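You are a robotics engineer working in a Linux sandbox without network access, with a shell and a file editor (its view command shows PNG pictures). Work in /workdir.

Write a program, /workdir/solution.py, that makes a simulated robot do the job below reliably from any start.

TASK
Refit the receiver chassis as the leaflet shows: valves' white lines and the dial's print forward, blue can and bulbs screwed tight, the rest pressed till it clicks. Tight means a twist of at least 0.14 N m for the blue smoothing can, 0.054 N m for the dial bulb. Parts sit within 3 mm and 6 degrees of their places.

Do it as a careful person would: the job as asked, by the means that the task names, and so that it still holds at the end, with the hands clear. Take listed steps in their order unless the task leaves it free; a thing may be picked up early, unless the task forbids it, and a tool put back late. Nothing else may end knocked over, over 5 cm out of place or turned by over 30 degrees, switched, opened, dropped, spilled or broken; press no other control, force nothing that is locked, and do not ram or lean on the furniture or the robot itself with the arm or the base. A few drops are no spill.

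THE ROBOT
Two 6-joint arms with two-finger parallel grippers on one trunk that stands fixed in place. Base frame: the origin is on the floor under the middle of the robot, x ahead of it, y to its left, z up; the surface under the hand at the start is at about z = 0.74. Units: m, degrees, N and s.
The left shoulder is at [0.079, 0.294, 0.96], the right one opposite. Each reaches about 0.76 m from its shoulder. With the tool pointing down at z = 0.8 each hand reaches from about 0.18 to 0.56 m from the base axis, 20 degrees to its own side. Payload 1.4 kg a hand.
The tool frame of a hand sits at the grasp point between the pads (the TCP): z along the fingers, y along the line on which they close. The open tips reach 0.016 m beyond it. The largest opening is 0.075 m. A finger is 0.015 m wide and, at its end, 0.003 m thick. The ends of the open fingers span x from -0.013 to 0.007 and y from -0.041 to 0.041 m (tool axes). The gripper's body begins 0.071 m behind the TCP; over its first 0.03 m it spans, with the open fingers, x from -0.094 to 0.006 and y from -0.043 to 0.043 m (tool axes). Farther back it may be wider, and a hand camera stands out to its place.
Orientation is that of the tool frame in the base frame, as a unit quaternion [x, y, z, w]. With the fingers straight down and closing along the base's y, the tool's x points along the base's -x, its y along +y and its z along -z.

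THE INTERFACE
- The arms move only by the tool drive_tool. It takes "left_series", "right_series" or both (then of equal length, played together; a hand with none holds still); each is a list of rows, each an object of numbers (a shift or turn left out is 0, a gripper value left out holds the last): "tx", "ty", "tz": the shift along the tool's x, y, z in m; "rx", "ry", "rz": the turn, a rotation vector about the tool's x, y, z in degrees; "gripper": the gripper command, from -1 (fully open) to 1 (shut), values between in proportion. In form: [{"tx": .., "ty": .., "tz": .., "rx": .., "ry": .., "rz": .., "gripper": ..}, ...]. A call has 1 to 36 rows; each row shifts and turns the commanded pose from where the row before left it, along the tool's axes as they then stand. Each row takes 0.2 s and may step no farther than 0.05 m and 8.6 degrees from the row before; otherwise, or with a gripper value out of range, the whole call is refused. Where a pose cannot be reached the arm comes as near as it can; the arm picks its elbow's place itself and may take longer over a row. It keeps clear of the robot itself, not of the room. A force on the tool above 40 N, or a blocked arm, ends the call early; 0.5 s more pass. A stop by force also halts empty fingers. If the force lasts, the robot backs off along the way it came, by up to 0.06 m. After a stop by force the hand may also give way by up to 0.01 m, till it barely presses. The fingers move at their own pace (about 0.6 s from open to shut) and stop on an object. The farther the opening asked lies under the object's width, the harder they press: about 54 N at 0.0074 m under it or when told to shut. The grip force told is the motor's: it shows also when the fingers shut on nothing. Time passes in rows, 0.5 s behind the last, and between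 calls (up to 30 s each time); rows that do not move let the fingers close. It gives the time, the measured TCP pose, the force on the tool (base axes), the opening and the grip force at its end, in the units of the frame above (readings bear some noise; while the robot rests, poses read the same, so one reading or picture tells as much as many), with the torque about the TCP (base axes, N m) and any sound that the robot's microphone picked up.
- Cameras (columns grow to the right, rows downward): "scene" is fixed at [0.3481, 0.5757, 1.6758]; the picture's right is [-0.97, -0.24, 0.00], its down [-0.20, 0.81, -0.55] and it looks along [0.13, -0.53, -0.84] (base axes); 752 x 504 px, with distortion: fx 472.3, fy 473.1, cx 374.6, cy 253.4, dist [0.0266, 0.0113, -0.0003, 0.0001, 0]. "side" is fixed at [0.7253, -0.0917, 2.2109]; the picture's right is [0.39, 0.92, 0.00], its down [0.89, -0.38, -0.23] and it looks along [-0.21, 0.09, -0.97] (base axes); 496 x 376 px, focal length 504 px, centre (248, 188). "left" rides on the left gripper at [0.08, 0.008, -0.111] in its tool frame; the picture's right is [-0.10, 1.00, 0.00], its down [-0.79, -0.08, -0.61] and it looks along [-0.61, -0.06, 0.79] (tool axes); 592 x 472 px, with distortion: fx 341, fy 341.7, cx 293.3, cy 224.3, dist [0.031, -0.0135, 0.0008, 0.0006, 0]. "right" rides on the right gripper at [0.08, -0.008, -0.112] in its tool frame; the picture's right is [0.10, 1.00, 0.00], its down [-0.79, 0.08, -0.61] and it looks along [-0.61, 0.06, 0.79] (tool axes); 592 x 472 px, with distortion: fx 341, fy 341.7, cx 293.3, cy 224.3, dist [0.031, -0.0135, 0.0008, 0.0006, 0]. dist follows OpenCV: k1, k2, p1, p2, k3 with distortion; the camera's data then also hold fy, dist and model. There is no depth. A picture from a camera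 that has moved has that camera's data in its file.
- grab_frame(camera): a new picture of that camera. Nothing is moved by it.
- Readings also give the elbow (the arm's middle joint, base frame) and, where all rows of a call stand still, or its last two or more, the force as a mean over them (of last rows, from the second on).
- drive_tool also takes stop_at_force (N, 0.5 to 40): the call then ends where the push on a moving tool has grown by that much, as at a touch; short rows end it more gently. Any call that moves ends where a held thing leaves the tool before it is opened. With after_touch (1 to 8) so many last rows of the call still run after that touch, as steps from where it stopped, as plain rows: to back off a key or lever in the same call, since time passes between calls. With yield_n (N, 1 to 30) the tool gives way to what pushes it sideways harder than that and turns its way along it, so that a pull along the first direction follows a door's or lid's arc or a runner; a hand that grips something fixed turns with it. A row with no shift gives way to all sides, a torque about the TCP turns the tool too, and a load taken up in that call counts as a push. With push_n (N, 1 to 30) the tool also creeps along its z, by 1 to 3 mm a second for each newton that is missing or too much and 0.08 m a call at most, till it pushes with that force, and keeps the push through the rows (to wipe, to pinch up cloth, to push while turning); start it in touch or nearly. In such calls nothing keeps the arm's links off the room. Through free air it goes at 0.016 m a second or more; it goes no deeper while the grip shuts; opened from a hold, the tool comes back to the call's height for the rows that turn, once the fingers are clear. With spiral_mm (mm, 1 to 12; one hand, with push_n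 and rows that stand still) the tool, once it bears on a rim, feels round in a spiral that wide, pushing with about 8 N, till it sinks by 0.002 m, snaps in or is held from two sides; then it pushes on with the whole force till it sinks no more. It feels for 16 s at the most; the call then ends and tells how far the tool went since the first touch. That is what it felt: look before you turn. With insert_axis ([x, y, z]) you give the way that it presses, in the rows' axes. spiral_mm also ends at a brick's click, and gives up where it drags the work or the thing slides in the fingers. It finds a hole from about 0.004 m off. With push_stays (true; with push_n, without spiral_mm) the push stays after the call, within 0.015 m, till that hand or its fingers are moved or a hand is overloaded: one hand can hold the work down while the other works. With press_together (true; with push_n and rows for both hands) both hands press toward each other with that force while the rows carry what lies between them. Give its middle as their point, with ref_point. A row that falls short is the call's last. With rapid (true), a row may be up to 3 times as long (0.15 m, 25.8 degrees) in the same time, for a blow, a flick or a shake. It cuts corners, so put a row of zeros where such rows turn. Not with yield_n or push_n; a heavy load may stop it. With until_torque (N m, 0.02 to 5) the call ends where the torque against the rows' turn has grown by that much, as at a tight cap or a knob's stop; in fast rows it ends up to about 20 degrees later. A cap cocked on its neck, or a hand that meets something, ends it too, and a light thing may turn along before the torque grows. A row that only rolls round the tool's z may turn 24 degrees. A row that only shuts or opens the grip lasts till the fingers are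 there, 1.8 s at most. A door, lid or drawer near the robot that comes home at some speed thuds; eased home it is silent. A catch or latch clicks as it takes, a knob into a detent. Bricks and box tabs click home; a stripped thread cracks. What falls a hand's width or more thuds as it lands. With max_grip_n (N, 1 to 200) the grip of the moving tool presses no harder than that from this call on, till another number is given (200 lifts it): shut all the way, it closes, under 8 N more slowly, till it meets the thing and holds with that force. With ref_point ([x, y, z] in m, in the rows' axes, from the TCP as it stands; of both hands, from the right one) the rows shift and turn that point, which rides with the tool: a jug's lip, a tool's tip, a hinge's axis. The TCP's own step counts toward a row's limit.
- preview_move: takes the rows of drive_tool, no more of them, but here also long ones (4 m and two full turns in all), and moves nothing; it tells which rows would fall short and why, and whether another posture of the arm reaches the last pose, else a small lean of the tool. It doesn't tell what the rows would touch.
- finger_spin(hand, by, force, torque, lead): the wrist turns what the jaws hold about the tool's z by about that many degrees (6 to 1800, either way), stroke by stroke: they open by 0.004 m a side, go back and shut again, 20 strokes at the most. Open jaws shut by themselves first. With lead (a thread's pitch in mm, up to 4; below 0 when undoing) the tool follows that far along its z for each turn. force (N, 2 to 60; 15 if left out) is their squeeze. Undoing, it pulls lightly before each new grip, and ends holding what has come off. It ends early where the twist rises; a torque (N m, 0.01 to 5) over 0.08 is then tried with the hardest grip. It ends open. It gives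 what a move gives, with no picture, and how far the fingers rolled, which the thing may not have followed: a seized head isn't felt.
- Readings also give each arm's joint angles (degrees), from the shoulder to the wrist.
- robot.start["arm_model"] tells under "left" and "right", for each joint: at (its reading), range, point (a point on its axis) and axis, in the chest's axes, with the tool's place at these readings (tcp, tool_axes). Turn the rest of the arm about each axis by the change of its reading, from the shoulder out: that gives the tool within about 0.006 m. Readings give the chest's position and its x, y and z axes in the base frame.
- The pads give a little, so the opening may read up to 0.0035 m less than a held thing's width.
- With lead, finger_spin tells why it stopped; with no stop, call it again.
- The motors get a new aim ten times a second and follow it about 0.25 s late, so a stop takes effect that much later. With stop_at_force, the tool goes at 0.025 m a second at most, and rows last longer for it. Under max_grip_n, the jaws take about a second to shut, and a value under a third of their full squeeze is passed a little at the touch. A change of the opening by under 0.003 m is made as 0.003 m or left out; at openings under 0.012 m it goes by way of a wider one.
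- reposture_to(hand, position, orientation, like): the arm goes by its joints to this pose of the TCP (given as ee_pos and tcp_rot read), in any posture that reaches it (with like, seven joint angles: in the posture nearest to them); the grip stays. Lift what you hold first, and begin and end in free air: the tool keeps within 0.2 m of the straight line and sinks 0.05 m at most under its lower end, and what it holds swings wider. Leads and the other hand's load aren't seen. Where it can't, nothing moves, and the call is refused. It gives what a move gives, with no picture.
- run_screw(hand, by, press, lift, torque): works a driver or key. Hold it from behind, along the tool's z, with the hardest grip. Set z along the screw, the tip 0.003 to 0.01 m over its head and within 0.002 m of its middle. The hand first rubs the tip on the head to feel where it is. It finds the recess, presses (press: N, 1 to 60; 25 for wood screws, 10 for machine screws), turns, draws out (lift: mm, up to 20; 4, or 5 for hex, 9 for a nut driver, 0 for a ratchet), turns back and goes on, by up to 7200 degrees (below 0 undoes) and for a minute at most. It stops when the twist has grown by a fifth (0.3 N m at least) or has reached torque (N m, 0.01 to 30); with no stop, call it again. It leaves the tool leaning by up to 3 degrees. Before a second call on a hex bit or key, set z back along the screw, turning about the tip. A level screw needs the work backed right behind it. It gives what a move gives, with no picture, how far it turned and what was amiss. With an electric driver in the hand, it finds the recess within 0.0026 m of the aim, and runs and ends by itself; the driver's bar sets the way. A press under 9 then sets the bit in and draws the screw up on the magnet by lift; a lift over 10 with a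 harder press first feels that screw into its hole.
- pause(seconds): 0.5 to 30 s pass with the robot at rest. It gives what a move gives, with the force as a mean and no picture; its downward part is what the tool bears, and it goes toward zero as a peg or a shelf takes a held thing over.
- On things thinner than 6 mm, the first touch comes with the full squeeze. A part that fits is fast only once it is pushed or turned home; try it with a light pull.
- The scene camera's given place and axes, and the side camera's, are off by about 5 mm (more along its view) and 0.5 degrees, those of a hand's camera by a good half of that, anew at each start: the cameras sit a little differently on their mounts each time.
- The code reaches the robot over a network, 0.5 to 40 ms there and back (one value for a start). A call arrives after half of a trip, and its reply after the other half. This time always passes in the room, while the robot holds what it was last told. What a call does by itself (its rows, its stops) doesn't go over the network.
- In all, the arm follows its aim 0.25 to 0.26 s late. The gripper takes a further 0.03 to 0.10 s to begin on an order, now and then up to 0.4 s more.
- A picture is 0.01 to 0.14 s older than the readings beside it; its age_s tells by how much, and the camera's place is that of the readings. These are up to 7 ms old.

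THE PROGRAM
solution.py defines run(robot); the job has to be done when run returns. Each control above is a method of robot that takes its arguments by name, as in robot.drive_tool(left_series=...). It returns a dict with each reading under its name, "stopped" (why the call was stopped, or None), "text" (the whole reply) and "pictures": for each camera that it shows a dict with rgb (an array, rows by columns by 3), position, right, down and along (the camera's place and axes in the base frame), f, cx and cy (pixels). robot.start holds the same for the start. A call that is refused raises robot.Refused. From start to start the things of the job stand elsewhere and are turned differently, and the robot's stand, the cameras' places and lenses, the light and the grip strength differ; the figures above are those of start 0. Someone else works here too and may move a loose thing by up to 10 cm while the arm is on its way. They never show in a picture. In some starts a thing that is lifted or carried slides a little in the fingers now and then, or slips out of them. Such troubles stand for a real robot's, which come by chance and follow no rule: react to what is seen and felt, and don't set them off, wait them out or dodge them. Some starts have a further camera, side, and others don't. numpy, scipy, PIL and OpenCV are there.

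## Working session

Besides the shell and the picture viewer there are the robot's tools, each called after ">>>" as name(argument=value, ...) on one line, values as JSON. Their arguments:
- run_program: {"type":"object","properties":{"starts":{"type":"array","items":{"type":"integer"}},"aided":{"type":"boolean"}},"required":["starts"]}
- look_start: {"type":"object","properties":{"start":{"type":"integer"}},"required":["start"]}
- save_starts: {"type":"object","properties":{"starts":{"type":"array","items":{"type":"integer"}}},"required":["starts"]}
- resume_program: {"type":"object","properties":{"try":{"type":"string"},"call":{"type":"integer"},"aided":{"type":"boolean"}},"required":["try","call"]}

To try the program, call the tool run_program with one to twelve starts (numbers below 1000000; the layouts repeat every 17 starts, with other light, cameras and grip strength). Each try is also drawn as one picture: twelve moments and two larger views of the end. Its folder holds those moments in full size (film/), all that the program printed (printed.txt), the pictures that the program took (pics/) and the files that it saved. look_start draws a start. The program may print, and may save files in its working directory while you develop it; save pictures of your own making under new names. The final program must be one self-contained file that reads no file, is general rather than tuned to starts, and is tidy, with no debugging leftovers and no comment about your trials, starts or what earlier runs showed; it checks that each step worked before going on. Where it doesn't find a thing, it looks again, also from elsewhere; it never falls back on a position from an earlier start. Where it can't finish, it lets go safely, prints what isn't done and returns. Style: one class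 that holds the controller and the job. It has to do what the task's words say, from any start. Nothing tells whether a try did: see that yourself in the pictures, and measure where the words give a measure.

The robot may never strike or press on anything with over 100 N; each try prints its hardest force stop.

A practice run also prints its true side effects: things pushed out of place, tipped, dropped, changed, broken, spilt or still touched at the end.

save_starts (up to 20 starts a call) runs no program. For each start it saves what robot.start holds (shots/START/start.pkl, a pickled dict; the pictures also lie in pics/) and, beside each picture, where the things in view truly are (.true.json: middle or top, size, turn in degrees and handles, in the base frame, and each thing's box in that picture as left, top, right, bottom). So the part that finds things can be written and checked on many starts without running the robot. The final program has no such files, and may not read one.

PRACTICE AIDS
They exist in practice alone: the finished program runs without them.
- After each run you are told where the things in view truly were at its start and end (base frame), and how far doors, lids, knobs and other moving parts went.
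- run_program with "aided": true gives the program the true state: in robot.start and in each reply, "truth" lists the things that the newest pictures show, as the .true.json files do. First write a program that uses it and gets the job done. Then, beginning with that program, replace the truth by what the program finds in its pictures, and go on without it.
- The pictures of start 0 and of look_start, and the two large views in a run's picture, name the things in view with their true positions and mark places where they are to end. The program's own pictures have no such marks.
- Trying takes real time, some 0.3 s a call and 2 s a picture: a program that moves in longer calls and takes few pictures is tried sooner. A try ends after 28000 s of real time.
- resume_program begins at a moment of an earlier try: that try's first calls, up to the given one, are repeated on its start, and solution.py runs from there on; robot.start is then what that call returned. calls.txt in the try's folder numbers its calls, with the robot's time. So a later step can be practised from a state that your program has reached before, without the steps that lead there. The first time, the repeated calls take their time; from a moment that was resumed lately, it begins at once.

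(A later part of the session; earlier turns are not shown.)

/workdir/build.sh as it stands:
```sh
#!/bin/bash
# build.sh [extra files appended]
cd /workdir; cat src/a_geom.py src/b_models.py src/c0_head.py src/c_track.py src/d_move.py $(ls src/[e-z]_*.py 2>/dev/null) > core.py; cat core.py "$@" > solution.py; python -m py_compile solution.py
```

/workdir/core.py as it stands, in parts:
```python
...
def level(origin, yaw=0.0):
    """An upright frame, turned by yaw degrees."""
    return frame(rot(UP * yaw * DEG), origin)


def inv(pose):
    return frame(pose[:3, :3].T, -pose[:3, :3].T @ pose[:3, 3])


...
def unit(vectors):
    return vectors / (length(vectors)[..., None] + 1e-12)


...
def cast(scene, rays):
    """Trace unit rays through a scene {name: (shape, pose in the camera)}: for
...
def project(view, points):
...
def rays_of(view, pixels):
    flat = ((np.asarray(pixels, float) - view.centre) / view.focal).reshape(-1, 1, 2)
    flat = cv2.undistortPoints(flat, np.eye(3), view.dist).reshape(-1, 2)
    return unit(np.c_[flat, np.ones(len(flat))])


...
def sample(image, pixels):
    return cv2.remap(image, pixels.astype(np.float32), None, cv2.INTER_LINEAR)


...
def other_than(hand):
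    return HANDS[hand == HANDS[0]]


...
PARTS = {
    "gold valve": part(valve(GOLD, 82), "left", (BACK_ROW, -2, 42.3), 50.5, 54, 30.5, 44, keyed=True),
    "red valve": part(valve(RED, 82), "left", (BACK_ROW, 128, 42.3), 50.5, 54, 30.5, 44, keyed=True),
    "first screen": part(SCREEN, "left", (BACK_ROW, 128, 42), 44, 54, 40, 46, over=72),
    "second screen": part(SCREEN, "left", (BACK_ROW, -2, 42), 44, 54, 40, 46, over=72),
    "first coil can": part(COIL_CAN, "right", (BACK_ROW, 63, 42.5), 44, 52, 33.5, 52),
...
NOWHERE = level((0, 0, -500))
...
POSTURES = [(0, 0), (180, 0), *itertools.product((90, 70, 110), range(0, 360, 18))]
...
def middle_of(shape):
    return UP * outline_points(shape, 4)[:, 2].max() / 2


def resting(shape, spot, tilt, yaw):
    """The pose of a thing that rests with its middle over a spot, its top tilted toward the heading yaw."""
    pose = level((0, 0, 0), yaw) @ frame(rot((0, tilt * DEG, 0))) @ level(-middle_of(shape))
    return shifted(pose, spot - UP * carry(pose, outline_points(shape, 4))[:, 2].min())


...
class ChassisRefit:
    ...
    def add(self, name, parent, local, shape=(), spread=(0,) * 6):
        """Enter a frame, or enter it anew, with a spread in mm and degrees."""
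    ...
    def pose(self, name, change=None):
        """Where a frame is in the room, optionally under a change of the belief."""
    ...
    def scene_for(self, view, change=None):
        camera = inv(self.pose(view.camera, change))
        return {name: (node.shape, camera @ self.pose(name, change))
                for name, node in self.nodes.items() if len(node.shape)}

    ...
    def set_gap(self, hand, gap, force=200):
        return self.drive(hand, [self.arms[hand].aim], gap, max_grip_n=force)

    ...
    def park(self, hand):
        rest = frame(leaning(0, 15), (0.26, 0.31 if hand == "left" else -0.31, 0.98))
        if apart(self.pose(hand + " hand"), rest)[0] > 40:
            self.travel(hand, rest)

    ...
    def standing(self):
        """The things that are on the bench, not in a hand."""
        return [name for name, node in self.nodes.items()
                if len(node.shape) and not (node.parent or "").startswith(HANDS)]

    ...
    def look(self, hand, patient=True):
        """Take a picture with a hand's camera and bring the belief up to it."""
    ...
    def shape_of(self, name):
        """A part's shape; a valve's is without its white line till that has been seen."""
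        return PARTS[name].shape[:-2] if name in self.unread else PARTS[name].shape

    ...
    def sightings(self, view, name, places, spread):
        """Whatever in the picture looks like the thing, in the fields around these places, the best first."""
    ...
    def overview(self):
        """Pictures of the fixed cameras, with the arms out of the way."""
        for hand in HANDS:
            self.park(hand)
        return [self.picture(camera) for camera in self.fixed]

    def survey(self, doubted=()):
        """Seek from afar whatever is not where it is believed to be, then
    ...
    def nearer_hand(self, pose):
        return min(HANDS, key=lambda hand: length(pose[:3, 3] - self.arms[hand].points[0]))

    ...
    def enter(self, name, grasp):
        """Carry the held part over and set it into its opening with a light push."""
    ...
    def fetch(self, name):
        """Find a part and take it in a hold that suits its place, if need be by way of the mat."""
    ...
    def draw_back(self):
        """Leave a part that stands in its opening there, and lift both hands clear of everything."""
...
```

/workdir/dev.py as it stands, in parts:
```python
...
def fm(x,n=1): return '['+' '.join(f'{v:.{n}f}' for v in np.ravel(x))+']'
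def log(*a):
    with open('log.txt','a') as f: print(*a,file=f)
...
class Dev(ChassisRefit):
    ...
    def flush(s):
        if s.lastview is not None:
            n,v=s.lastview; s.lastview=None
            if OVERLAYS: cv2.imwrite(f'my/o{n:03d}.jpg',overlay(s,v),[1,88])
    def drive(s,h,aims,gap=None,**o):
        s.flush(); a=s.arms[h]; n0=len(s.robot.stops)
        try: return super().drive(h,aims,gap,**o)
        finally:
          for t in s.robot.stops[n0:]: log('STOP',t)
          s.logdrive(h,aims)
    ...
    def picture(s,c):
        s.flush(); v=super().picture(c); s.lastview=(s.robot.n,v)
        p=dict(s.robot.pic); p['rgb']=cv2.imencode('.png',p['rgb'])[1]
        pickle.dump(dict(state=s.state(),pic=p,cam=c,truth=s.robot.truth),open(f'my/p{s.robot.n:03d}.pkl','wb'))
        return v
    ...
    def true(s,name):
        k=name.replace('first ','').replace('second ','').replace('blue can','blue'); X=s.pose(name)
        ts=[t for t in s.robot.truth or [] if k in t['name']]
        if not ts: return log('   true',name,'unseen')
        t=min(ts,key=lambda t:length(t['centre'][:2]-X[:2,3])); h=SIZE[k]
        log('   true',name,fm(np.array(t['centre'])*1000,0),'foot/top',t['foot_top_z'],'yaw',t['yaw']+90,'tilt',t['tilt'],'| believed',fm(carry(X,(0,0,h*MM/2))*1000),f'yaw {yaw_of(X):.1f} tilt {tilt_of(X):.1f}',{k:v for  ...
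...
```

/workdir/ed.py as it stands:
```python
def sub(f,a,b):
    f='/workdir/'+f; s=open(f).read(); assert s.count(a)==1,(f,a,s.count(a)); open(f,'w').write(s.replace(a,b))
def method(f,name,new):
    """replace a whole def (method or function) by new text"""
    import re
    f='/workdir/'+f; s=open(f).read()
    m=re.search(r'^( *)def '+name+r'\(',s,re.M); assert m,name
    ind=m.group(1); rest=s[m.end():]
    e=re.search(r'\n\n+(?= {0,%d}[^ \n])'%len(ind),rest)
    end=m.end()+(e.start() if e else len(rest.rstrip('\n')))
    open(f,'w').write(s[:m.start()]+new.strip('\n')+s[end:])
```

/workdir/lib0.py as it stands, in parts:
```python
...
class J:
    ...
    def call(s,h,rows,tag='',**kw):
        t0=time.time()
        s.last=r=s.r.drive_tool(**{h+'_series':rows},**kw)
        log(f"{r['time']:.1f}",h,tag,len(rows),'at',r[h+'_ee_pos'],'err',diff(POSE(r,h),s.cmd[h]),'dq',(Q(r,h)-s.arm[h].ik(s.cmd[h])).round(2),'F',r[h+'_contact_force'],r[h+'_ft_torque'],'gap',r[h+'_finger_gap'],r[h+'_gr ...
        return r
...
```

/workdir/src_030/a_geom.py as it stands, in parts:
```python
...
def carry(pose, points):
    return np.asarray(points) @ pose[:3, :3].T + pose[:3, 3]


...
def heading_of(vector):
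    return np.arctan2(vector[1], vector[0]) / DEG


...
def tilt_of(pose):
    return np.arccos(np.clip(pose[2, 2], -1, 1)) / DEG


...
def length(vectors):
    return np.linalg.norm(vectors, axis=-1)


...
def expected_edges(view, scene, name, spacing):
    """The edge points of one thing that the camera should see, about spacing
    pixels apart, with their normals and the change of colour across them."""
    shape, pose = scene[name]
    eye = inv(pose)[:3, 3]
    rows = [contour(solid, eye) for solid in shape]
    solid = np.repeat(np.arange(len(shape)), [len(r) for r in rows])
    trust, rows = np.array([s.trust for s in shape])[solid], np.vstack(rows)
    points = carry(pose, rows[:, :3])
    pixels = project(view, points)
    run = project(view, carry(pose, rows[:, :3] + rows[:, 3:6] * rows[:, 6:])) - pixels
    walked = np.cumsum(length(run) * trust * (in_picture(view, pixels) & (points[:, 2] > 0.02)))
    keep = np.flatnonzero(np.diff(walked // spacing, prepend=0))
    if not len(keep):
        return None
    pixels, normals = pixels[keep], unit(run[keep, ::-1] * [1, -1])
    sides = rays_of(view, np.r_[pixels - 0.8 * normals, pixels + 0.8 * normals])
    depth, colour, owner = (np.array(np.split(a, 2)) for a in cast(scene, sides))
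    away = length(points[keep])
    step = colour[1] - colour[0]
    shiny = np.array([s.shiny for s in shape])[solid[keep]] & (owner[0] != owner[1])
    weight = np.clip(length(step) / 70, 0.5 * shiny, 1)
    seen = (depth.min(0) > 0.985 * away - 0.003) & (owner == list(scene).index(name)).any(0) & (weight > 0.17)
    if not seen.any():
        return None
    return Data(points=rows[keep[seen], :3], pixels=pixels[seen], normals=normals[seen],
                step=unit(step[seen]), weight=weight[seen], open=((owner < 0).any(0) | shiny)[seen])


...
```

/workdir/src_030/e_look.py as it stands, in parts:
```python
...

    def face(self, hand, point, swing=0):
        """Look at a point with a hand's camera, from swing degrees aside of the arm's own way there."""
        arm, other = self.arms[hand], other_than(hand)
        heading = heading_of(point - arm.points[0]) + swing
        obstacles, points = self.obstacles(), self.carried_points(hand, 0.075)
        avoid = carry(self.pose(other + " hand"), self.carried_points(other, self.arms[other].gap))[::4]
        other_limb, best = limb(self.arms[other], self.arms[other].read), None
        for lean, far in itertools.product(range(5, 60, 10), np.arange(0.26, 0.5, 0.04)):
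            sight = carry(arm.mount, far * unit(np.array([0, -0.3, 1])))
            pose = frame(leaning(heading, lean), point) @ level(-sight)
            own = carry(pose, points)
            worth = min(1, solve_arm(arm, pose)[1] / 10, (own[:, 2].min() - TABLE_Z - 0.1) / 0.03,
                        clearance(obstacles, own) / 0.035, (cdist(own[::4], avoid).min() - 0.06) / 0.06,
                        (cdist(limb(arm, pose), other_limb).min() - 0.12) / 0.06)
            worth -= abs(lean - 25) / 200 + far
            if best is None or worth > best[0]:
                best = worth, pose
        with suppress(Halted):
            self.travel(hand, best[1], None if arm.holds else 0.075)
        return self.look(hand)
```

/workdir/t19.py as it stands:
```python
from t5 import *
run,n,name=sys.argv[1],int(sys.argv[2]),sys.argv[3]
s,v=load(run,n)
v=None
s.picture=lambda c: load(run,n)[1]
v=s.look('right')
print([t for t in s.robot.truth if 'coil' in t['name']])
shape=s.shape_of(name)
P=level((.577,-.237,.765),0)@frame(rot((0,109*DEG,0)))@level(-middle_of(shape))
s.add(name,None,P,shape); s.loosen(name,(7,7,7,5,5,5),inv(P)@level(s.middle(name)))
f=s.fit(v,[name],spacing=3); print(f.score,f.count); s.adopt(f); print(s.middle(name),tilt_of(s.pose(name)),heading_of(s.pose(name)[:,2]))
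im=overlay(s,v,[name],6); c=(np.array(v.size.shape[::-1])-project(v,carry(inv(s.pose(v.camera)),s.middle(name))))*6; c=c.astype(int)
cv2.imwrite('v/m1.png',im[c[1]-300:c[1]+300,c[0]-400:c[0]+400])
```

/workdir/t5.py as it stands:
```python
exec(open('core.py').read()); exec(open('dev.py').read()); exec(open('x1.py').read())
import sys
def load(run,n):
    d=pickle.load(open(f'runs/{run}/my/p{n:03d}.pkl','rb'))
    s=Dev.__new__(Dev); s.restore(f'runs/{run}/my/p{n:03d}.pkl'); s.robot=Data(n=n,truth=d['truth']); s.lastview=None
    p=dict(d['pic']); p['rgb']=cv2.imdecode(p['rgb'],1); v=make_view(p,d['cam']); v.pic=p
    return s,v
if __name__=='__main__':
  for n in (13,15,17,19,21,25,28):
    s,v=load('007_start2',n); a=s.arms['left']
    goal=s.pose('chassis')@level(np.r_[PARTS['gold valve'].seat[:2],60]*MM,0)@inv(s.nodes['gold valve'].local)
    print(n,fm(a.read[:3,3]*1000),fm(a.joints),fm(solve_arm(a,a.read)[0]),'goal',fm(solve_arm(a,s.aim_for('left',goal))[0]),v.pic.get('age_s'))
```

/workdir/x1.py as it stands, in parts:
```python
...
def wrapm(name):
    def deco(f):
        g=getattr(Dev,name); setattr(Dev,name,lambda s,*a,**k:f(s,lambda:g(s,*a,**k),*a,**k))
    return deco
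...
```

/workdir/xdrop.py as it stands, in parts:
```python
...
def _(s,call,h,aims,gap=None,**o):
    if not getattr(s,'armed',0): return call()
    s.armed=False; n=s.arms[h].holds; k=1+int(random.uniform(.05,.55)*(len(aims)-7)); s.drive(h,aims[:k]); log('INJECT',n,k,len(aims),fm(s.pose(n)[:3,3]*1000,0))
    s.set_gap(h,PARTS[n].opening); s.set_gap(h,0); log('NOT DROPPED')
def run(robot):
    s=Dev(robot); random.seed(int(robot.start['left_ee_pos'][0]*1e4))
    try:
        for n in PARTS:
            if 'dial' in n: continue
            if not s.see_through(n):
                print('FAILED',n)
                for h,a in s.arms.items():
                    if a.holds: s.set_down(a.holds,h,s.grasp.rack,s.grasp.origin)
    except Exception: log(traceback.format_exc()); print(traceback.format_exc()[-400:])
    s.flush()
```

View /workdir/v/m1.png

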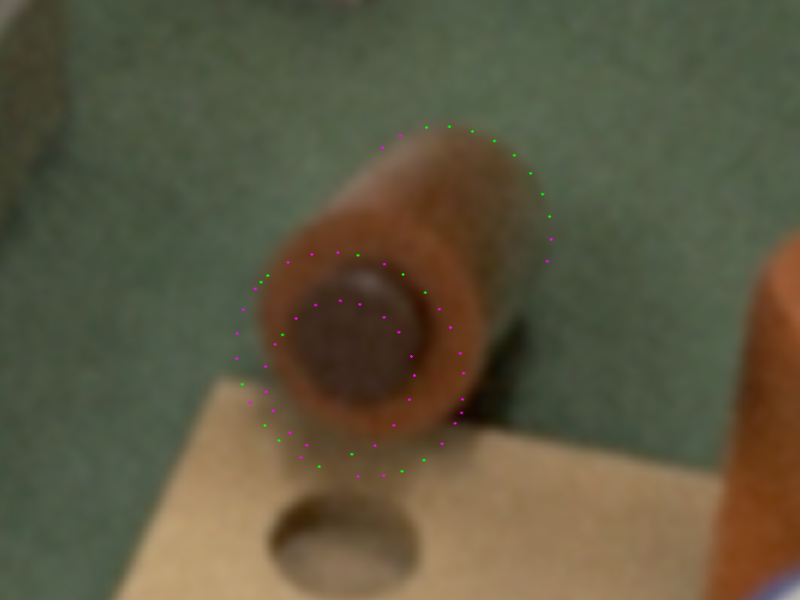

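```bash
cd /workdir && python - <<'E'
from ed import *
sub('src/a_geom.py','''    away = length(points[keep])
''','''    own, nearer = owner == list(scene).index(name), 0.985 * length(points[keep]) - depth
''')
sub('src/a_geom.py','''    seen = (depth.min(0) > 0.985 * away - 0.003) & (owner == list(scene).index(name)).any(0) & (weight > 0.17)
''','''    grazed = own & ~own[::-1] & (len(shape) < 6)
    seen = (nearer < np.where(grazed, 0.025, 0.003)).all(0) & own.any(0) & (weight > 0.17)
''')
E
./build.sh; python t19.py 031_start14 120 "first coil can"; cat >> t19.py <<'E'
t=time.time(); s.add(name,None,NOWHERE,shape); field=np.array([.53,-.237,.755])
for f in s.sightings(v,name,[resting(shape,field,*p) for p in POSTURES],(35,35,15,5,5,5))[:6]: print(fm(carry(f.pose,middle_of(shape))*1000,0),tilt_of(f.pose),heading_of(f.pose[:,2]),f.score,f.count)
print(time.time()-t)
E
python t19.py 031_start14 120 "first coil can"
```

```text
[{'name': 'copper coil can', 'centre': [0.577, -0.237, 0.765], 'size': [0.034, 0.034, 0.066], 'yaw': -91.0, 'tilt': 109, 'foot_top_z': [0.736, 0.795]}, {'name': 'copper coil can', 'centre': [0.529, -0.303, 0.779], 'size': [0.034, 0.034, 0.066], 'yaw': -91.0, 'tilt': 0, 'foot_top_z': [0.746, 0.812]}]
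0.30626083406155513 101.41787888990798
[ 0.58 -0.23  0.76] 118.52778459707616 2.511733903905252
[{'name': 'copper coil can', 'centre': [0.577, -0.237, 0.765], 'size': [0.034, 0.034, 0.066], 'yaw': -91.0, 'tilt': 109, 'foot_top_z': [0.736, 0.795]}, {'name': 'copper coil can', 'centre': [0.529, -0.303, 0.779], 'size': [0.034, 0.034, 0.066], 'yaw': -91.0, 'tilt': 0, 'foot_top_z': [0.746, 0.812]}]
0.30626083406155513 101.41787888990798
[ 0.58 -0.23  0.76] 118.52778459707616 2.511733903905252
19.454262733459473
```

View /workdir/v/m1.png

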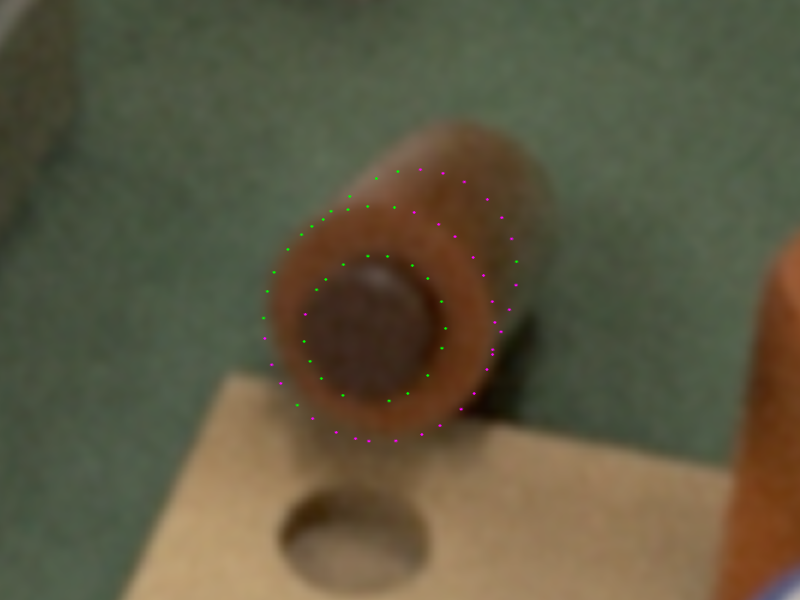

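```bash
cd /workdir && grep -c SLID runs/0[23]*/log.txt | grep -v ":0"; python - <<'E'
from ed import *
sub('src/e_look.py','''def face(self, hand, point, swing=0):
        """Look at a point with a hand's camera, from swing degrees aside of the arm's own way there."""''','''def face(self, hand, point, swing=0, slant=25):
        """Look at a point with a hand's camera, from swing degrees aside of the arm's
        own way there, with the hand leaning by about slant degrees."""''')
sub('src/e_look.py','range(5, 60, 10), np.arange(0.26, 0.5, 0.04)','range(slant - 20, 60, 10), np.arange(0.26, 0.5, 0.04)')
sub('src/e_look.py','abs(lean - 25) / 200','abs(lean - slant) / 200')
E
cat > x3.py <<'E'
import random
@wrapm('drive')
def _(s,call,h,aims,gap=None,**o):
    if not getattr(s,'armed',0): return call()
    s.armed=False; n=s.arms[h].holds; k=1+int(random.uniform(.0,.75)*(len(aims)-7)); s.drive(h,aims[:k]); log('INJECT',n,k,len(aims),fm(s.pose(n)[:3,3]*1000,0))
    s.set_gap(h,PARTS[n].opening); s.set_gap(h,0); log('NOT DROPPED')
def run(robot):
    s=Dev(robot); random.seed(int(robot.start['left_ee_pos'][0]*1e4)); s.survey(); rec=[]
    for n in PARTS:
        try:
            k=n.replace('first ','').replace('second ','').replace('blue can','blue')
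            s.overview(); s.picture('scene'); before=[t['centre'] for t in s.robot.truth if k in t['name']]
            s.missed=set()
            try: s.fetch(n)
            except Trouble: s.draw_back(); s.survey(); s.fetch(n)
            s.armed=True
            try: s.enter(n,s.grasp)
            except Trouble: s.draw_back()
            last=s.pose(n)[:2,3]; s.add(n,None,NOWHERE,PARTS[n].shape)
            s.overview(); s.picture('scene'); ts=[t for t in s.robot.truth if k in t['name']]
            t=max(ts,key=lambda t:min([length(np.array(t['centre'])-b) for b in before]+[9]))
            r=dict(name=n,last=last,truth=t,scene=s.robot.n,pics=[]); log('LIES',n,t)
            field=np.r_[last,.755]; h=s.nearer_hand(level(field)); s.face(h,field,0,-5); r['pics'].append(s.robot.n)
            c=np.array(t['centre']); h=s.nearer_hand(level(c)); s.park(other_than(h))
            for sw in (0,40,-40): s.face(h,c,sw,-5 if not sw else 5); r['pics'].append(s.robot.n)
            rec.append(r); pickle.dump(rec,open('drops.pkl','wb'))
        except Exception:
            log(traceback.format_exc()); s.armed=False; s.draw_back()
    s.flush()
Dev.hunt=lambda s,n: 1/0
E
./build.sh dev.py x1.py x3.py
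```

```text
runs/021_start0/log.txt:2
runs/021_start1/log.txt:5
runs/021_start3/log.txt:3
runs/021_start4/log.txt:1
runs/025_start7/log.txt:4
runs/026_start10/log.txt:1
runs/026_start7/log.txt:1
runs/027_start10/log.txt:1
runs/027_start5/log.txt:1
runs/027_start6/log.txt:1
runs/027_start9/log.txt:8
```

>>> run_program(starts=[15,16], aided=true)

```text
start 15: the program ran to its end; ended at 922 s after 518 calls; force stops 0; side effects: none; picture: runs/032_start15/film.png
truly, at the start (base frame, m): receiver chassis middle [0.578, -0.005, 0.784], turned -83.0 degrees; black dial glass middle [0.503, -0.397, 0.774], turned -145.0 degrees; red valve middle [0.489, 0.223, 0.787], turned -63.0 degrees; gold valve middle [0.425, 0.221, 0.787], turned -123.0 degrees; grey valve middle [0.486, 0.289, 0.783], turned -78.0 degrees; glass valve middle [0.55, 0.292, 0.792], turned -103.0 degrees; black valve middle [0.553, 0.226, 0.789], turned -48.0 degrees; cream tuning drum middle [0.422, 0.287, 0.758], turned -88.0 degrees; copper coil can middle [0.639, -0.235, 0.779], turned -92.0 degrees; silver valve screen middle [0.507, 0.394, 0.771], turned -67.0 degrees; copper coil can middle [0.637, -0.301, 0.779], turned -92.0 degrees; silver valve screen middle [0.636, 0.285, 0.771], turned -59.0 degrees; blue smoothing can middle [0.573, -0.299, 0.781], turned -92.0 degrees; green voltage plug middle [0.575, -0.233, 0.758], turned -92.0 degrees; dial bulb middle [0.511, -0.23, 0.761], turned -92.0 degrees; dial bulb middle [0.509, -0.296, 0.761], turned -92.0 degrees
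truly, at the end (base frame, m): receiver chassis middle [0.578, -0.005, 0.784], turned -83.0 degrees; black dial glass middle [0.591, -0.204, 0.787], turned -121.0 degrees; red valve middle [0.545, 0.169, 0.787], turned -52.0 degrees; gold valve middle [0.447, 0.178, 0.755], turned -96.0 degrees; grey valve middle [0.607, 0.034, 0.797], turned -87.0 degrees; glass valve middle [0.55, 0.292, 0.792], turned -103.0 degrees; black valve middle [0.512, 0.221, 0.771], turned -78.0 degrees; cream tuning drum middle [0.422, 0.287, 0.758], turned -90.0 degrees; copper coil can middle [0.666, -0.112, 0.861], turned -82.0 degrees; silver valve screen middle [0.6, 0.249, 0.771], turned -147.0 degrees; copper coil can middle [0.635, -0.301, 0.779], turned -92.0 degrees; silver valve screen middle [0.522, -0.018, 0.813], turned -128.0 degrees; blue smoothing can middle [0.605, -0.272, 0.77], turned -48.0 degrees; green voltage plug middle [0.528, -0.222, 0.766], turned -155.0 degrees; dial bulb middle [0.499, -0.237, 0.761], turned -54.0 degrees; dial bulb middle [0.394, -0.294, 0.747], turned 111.0 degrees

start 16: the program ran to its end; ended at 836 s after 486 calls; force stops 0; side effects: none; picture: runs/032_start16/film.png
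truly, at the start (base frame, m): receiver chassis middle [0.559, 0.004, 0.784], turned -90.0 degrees; black dial glass middle [0.613, -0.404, 0.774], turned -154.0 degrees; red valve middle [0.493, 0.227, 0.787], turned -63.0 degrees; gold valve middle [0.429, 0.224, 0.787], turned -123.0 degrees; grey valve middle [0.49, 0.293, 0.783], turned -78.0 degrees; glass valve middle [0.554, 0.295, 0.792], turned -103.0 degrees; black valve middle [0.557, 0.229, 0.789], turned -48.0 degrees; cream tuning drum middle [0.426, 0.29, 0.758], turned -88.0 degrees; copper coil can middle [0.536, -0.221, 0.779], turned -88.0 degrees; silver valve screen middle [0.425, 0.381, 0.771], turned -105.0 degrees; copper coil can middle [0.537, -0.287, 0.779], turned -88.0 degrees; silver valve screen middle [0.626, 0.404, 0.771], turned -59.0 degrees; blue smoothing can middle [0.473, -0.289, 0.781], turned -88.0 degrees; green voltage plug middle [0.472, -0.223, 0.758], turned -88.0 degrees; dial bulb middle [0.408, -0.225, 0.761], turned -88.0 degrees; dial bulb middle [0.41, -0.291, 0.761], turned -88.0 degrees
truly, at the end (base frame, m): receiver chassis middle [0.559, 0.004, 0.784], turned -90.0 degrees; black dial glass middle [0.517, 0.005, 0.798], turned -90.0 degrees; red valve middle [0.528, 0.234, 0.77], turned -54.0 degrees; gold valve middle [0.653, 0.212, 0.755], turned 177.0 degrees; grey valve middle [0.526, 0.104, 0.797], turned 42.0 degrees; glass valve middle [0.599, 0.28, 0.765], turned -108.0 degrees; black valve middle [0.599, 0.23, 0.764], turned -112.0 degrees; cream tuning drum middle [0.426, 0.29, 0.758], turned -85.0 degrees; copper coil can middle [0.526, -0.199, 0.771], turned 178.0 degrees; silver valve screen middle [0.444, 0.661, 0.76], turned 77.0 degrees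; copper coil can middle [0.584, -0.293, 0.765], turned -102.0 degrees; silver valve screen middle [0.631, 0.33, 0.76], turned -154.0 degrees; blue smoothing can middle [0.512, -0.284, 0.77], turned -89.0 degrees; green voltage plug middle [0.393, -0.122, 0.751], turned -44.0 degrees; dial bulb middle [0.406, -0.224, 0.761], turned -88.0 degrees; dial bulb middle [0.453, -0.228, 0.76], turned -36.0 degrees
```

```bash
cd /workdir && grep -h "LIES\|INJECT\|Error\|^[A-Za-z.]*Trouble" runs/032*/log.txt | cut -c1-170 | sed "s/'size[^]]*\], //; s/{'name[^,]*,//; s/'foot.*//"; cat > t20.py <<'E'
from t5 import *
import glob
ims=[]
for run in sys.argv[2:]:
  for r in pickle.load(open(f'runs/{run}/drops.pkl','rb')):
    n=r['pics'][int(sys.argv[1])]; s,v=load(run,n); c=project(v,carry(inv(s.pose(v.camera)),np.array(r['truth']['centre'])))
    im=(255*(v.pic['rgb'][::-1,::-1,::-1]/255)**.75).astype(np.uint8); c=np.array(v.size.shape[::-1])-1-c; sc=1.6; half=80
    im=cv2.warpAffine(np.ascontiguousarray(im),np.array([[sc,0,(half-c[0])*sc],[0,sc,(half-c[1])*sc]]),(256,256),flags=cv2.INTER_CUBIC)
    cv2.putText(im,f"{n} {r['name']} {r['truth']['tilt']}",(3,14),0,.5,(0,255,255)); ims.append(im)
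while len(ims)%6: ims.append(0*ims[0])
cv2.imwrite('v/m1.png',np.vstack([np.hstack(ims[k:k+6]) for k in range(0,len(ims),6)]))
E
python t20.py 1 032_start15 032_start16
```

```text
INJECT gold valve 8 26 [525 183 859]
LIES gold valve  'centre': [0.515, 0.166, 0.785], 'yaw': -112.0, 'tilt': 36, 
INJECT red valve 8 22 [557 192 866]
LIES red valve  'centre': [0.548, 0.17, 0.786], 'yaw': -65.0, 'tilt': 39, 
INJECT first screen 13 24 [617 246 900]
LIES first screen  'centre': [0.611, 0.258, 0.771], 'yaw': -140.0, 'tilt': 0, 
INJECT second screen 15 26 [531 -19 929]
LIES second screen  'centre': [0.522, -0.018, 0.813], 'yaw': -128.0, 'tilt': 0, 
INJECT first coil can 10 27 [673 -115 859]
LIES first coil can  'centre': [0.666, -0.112, 0.861], 'yaw': -82.0, 'tilt': 0, 
ZeroDivisionError: division by zero
ZeroDivisionError: division by zero
INJECT grey valve 13 25 [579 65 859]
LIES grey valve  'centre': [0.607, 0.034, 0.797], 'yaw': -87.0, 'tilt': 94, 
INJECT blue can 2 16 [574 -301 795]
LIES blue can  'centre': [0.606, -0.276, 0.77], 'yaw': -56.0, 'tilt': 90, 
INJECT tuning drum 2 19 [432 285 806]
LIES tuning drum  'centre': [0.422, 0.287, 0.758], 'yaw': -90.0, 'tilt': 0, 
INJECT voltage plug 14 40 [537 -223 809]
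LIES voltage plug  'centre': [0.528, -0.222, 0.766], 'yaw': -155.0, 'tilt': 0, 
INJECT first bulb 3 22 [516 -234 815]
LIES first bulb  'centre': [0.499, -0.237, 0.761], 'yaw': -54.0, 'tilt': 83, 
INJECT second bulb 2 17 [511 -299 809]
LIES second bulb  'centre': [0.394, -0.294, 0.747], 'yaw': 111.0, 'tilt': 83, 
INJECT dial glass 7 20 [573 -195 807]
LIES dial glass  'centre': [0.591, -0.204, 0.787], 'yaw': -121.0, 'tilt': 90, 
INJECT gold valve 10 25 [568 140 857]
LIES gold valve  'centre': [0.645, 0.213, 0.755], 'yaw': -162.0, 'tilt': 93, 
INJECT red valve 3 22 [494 228 822]
LIES red valve  'centre': [0.528, 0.235, 0.77], 'yaw': -55.0, 'tilt': 93, 
INJECT first screen 10 25 [483 354 904]
LIES first screen  'centre': [0.444, 0.661, 0.76], 'yaw': 77.0, 'tilt': 90, 
INJECT second screen 13 28 [667 242 893]
LIES second screen  'centre': [0.631, 0.33, 0.76], 'yaw': -154.0, 'tilt': 90, 
INJECT first coil can 8 25 [593 -135 845]
LIES first coil can  'centre': [0.527, -0.199, 0.771], 'yaw': 178.0, 'tilt': 90, 
INJECT second coil can 6 25 [535 -283 852]
LIES second coil can  'centre': [0.584, -0.293, 0.765], 'yaw': -102.0, 'tilt': 108, 
ZeroDivisionError: division by zero
INJECT glass valve 1 26 [556 297 785]
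LIES glass valve  'centre': [0.599, 0.28, 0.765], 'yaw': -108.0, 'tilt': 112, 
INJECT grey valve 12 25 [565 104 863]
LIES grey valve  'centre': [0.528, 0.076, 0.797], 'yaw': 4.0, 'tilt': 90, 
INJECT blue can 3 17 [473 -286 813]
LIES blue can  'centre': [0.512, -0.284, 0.77], 'yaw': -89.0, 'tilt': 91, 
INJECT tuning drum 1 19 [427 293 789]
LIES tuning drum  'centre': [0.426, 0.29, 0.758], 'yaw': -85.0, 'tilt': 0, 
INJECT voltage plug 5 13 [498 -153 814]
LIES voltage plug  'centre': [0.393, -0.122, 0.751], 'yaw': -44.0, 'tilt': 90, 
INJECT first bulb 3 22 [409 -222 831]
LIES first bulb  'centre': [0.406, -0.224, 0.762], 'yaw': -88.0, 'tilt': 1, 
INJECT second bulb 2 14 [455 -241 791]
LIES second bulb  'centre': [0.453, -0.228, 0.76], 'yaw': -36.0, 'tilt': 81, 
INJECT dial glass 27 43 [509 16 991]
LIES dial glass  'centre': [0.517, 0.005, 0.798], 'yaw': -90.0, 'tilt': 59, 
```

View /workdir/v/m1.png

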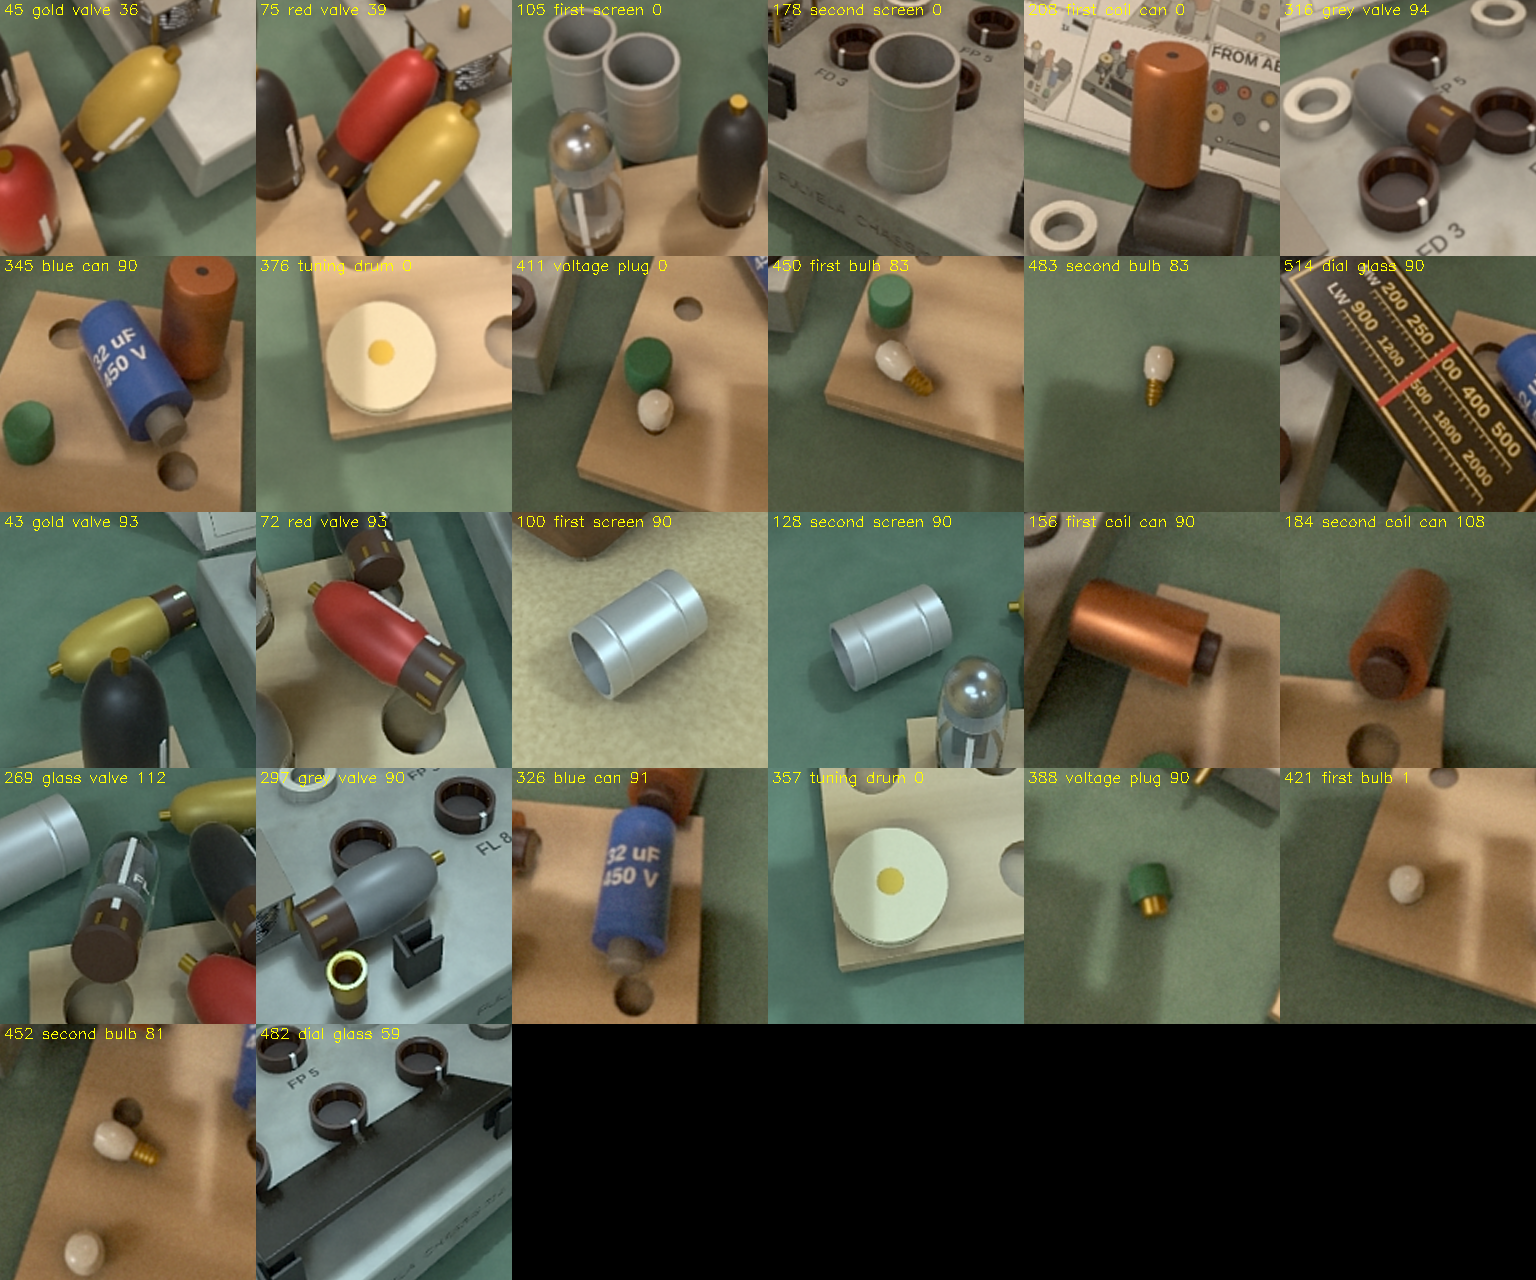

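```bash
cd /workdir && ./build.sh && cat > t21.py <<'E'
from t5 import *
log=lambda *a:0
def seen(run,n):
    s,v=load(run,n); s.picture=lambda c:v; s.robot.pause=None
    return s,s.look(v.camera.split()[0],False)
if __name__=='__main__':
 for run in sys.argv[2:]:
  for r in pickle.load(open(f'runs/{run}/drops.pkl','rb')):
    name=r['name']; k=int(sys.argv[1]); s,v=seen(run,r['pics'][k]); c=np.array(r['truth']['centre'])
    if 'valve' in name: s.unread.add(name)
    shape=s.shape_of(name); s.add(name,None,NOWHERE,shape); field=np.r_[r['last'] if k==0 else c[:2]+[.03,-.03],.755]; t=time.time()
    fs=s.sightings(v,name,[resting(shape,field,*p) for p in POSTURES],(35,35,15,5,5,5))
    print(r['pics'][k],name,r['truth']['tilt'],'d%.0f %.0fs'%(length(c[:2]-field[:2])*1000,time.time()-t),*['| %s t%.0f/%.0f %.2f/%.0f'%(fm((carry(f.pose,middle_of(shape))-c)*1000,0),tilt_of(f.pose),heading_of(f.pose[:,2]),f.score,f.count) for f in fs[:3]],flush=True)
E
export OMP_NUM_THREADS=1 OPENBLAS_NUM_THREADS=1; (python t21.py 0 032_start15 > v/a.txt 2>&1 & python t21.py 0 032_start16 > v/b.txt 2>&1; wait); cat v/a.txt v/b.txt
```

```text
43 gold valve 36 d22 21s | [-15 54 1] t1/159 0.52/120 | [69 58 -18] t113/5 0.64/55
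73 red valve 39 d24 18s | [9 53 -2] t174/-9 0.46/122 | [37 50 -11] t94/-6 0.59/46 | [36 50 -10] t95/-6 0.54/52
103 first screen 0 d13 20s | [-1 -1 12] t4/-6 0.59/124 | [1 -2 12] t171/-6 0.50/109 | [-52 -4 -2] t97/-84 0.65/31
176 second screen 0 d12 16s | [11 -1 0] t0/-51 0.88/171 | [12 -1 -2] t176/-149 0.79/83 | [-2 11 -30] t116/-174 0.59/105
206 first coil can 0 d9 6s
314 grey valve 94 d39 9s
343 blue can 90 d39 21s | [7 -2 2] t90/34 0.50/118
374 tuning drum 0 d10 27s | [12 -1 0] t1/110 0.83/166
409 voltage plug 0 d11 14s | [8 -2 -0] t1/-138 0.82/38 | [16 -0 -7] t66/-166 0.75/45 | [16 -1 -7] t66/-174 0.71/46
448 first bulb 83 d17 15s | [10 -1 -7] t70/65 0.74/52 | [9 -1 -5] t81/61 0.74/48 | [9 -1 -5] t85/58 0.71/52
481 second bulb 83 d118 15s | [117 58 4] t70/64 0.81/40 | [106 52 23] t87/57 0.77/31 | [113 60 18] t5/86 0.66/41
512 dial glass 90 d19 32s | [-94 111 -8] t176/-47 0.62/228 | [59 3 -54] t109/136 0.47/187
41 gold valve 93 d105 10s
70 red valve 93 d33 23s | [5 3 -1] t94/37 0.63/60 | [10 0 -11] t69/51 0.49/90 | [7 1 -9] t99/37 0.45/128
98 first screen 90 d311 24s | [59 -367 12] t97/92 0.51/165 | [-24 -360 25] t3/122 0.41/208
126 second screen 90 d95 19s | [4 2 -0] t89/-65 0.90/85 | [5 -0 -0] t97/108 0.73/109 | [15 6 -11] t67/-91 0.52/115
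154 first coil can 90 d93 15s
182 second coil can 108 d47 20s
267 glass valve 112 d45 16s | [3 2 -2] t113/-17 0.72/56 | [3 4 -0] t113/-13 0.71/54 | [4 -5 -3] t111/-25 0.59/59
295 grey valve 90 d46 9s | [62 65 -2] t177/-128 0.53/72 | [12 52 -12] t117/65 0.55/45
324 blue can 91 d36 19s | [4 3 -1] t91/2 0.54/124 | [4 2 -1] t91/1 0.53/122 | [0 2 -1] t97/2 0.48/125
355 tuning drum 0 d4 29s | [4 2 -0] t1/109 0.82/175
386 voltage plug 90 d109 11s
419 first bulb 1 d5 15s | [6 3 -6] t7/173 0.65/41
450 second bulb 81 d14 15s | [-43 6 6] t8/-115 0.62/52 | [7 4 -8] t68/107 0.50/65
480 dial glass 59 d15 18s | [-56 -11 -16] t178/96 0.66/211
```

```bash
cd /workdir && cat > t22.py <<'E'
from t21 import *
def tone(colours):
    r,g,b=np.moveaxis(np.log(colours+20),-1,0)
    return np.stack([(r-g)/0.13,(b-g)/0.16,(r+g+b)/1.5],-1).astype(np.float32)
def study(s,v):
    scene=s.scene_for(v); H,W=v.size.shape
    px=np.stack(np.meshgrid(np.arange(0,W,2)+.5,np.arange(0,H,2)+.5),-1)
    depth,colour,owner=cast(scene,rays_of(v,px.reshape(-1,2)))
    seen_=tone(sample(v.image,px)).reshape(-1,3); off=seen_-tone(colour)
    real=np.isin(owner,[k for k,n in enumerate(scene) if n in s.standing() and n!='leaflet'])
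    cast_=np.median(off[real],0)
    kind=np.unique(np.c_[owner,unit(colour).round(2)],axis=0,return_inverse=True)[1].ravel()
    for k in range(kind.max()+1): off[kind==k]-=np.median(off[kind==k],0)
    odd=np.where(real,length(off),0).reshape(px.shape[:2]).astype(np.float32)
    v.odd=cv2.resize(cv2.morphologyEx(odd,cv2.MORPH_OPEN,np.ones((3,3))),(W,H)); v.depth=cv2.resize(np.minimum(depth,9).reshape(px.shape[:2]).astype(np.float32),(W,H))
    v.tone=tone(v.image)-cast_; v.back=inv(s.pose(v.camera))
    return v
if __name__=='__main__':
  ims=[]
  for run in sys.argv[2:]:
    for r in pickle.load(open(f'runs/{run}/drops.pkl','rb'))[::2]:
        s,v=seen(run,r['pics'][int(sys.argv[1])]); t=time.time(); study(s,v); print(time.time()-t)
        ims.append(cv2.resize(np.hstack([v.pic['rgb'][::-1,::-1,::-1],np.repeat(np.clip(v.odd[::-1,::-1,None]*85,0,255).astype(np.uint8),3,2)]),None,fx=.45,fy=.45,interpolation=cv2.INTER_AREA))
  while len(ims)%3: ims.append(0*ims[0])
  cv2.imwrite('v/m1.png',np.vstack([np.hstack(ims[k:k+3]) for k in range(0,len(ims),3)]))
E
python t22.py 1 032_start15 032_start16 | tail -2
```

```text
0.13375258445739746
0.13465237617492676
```

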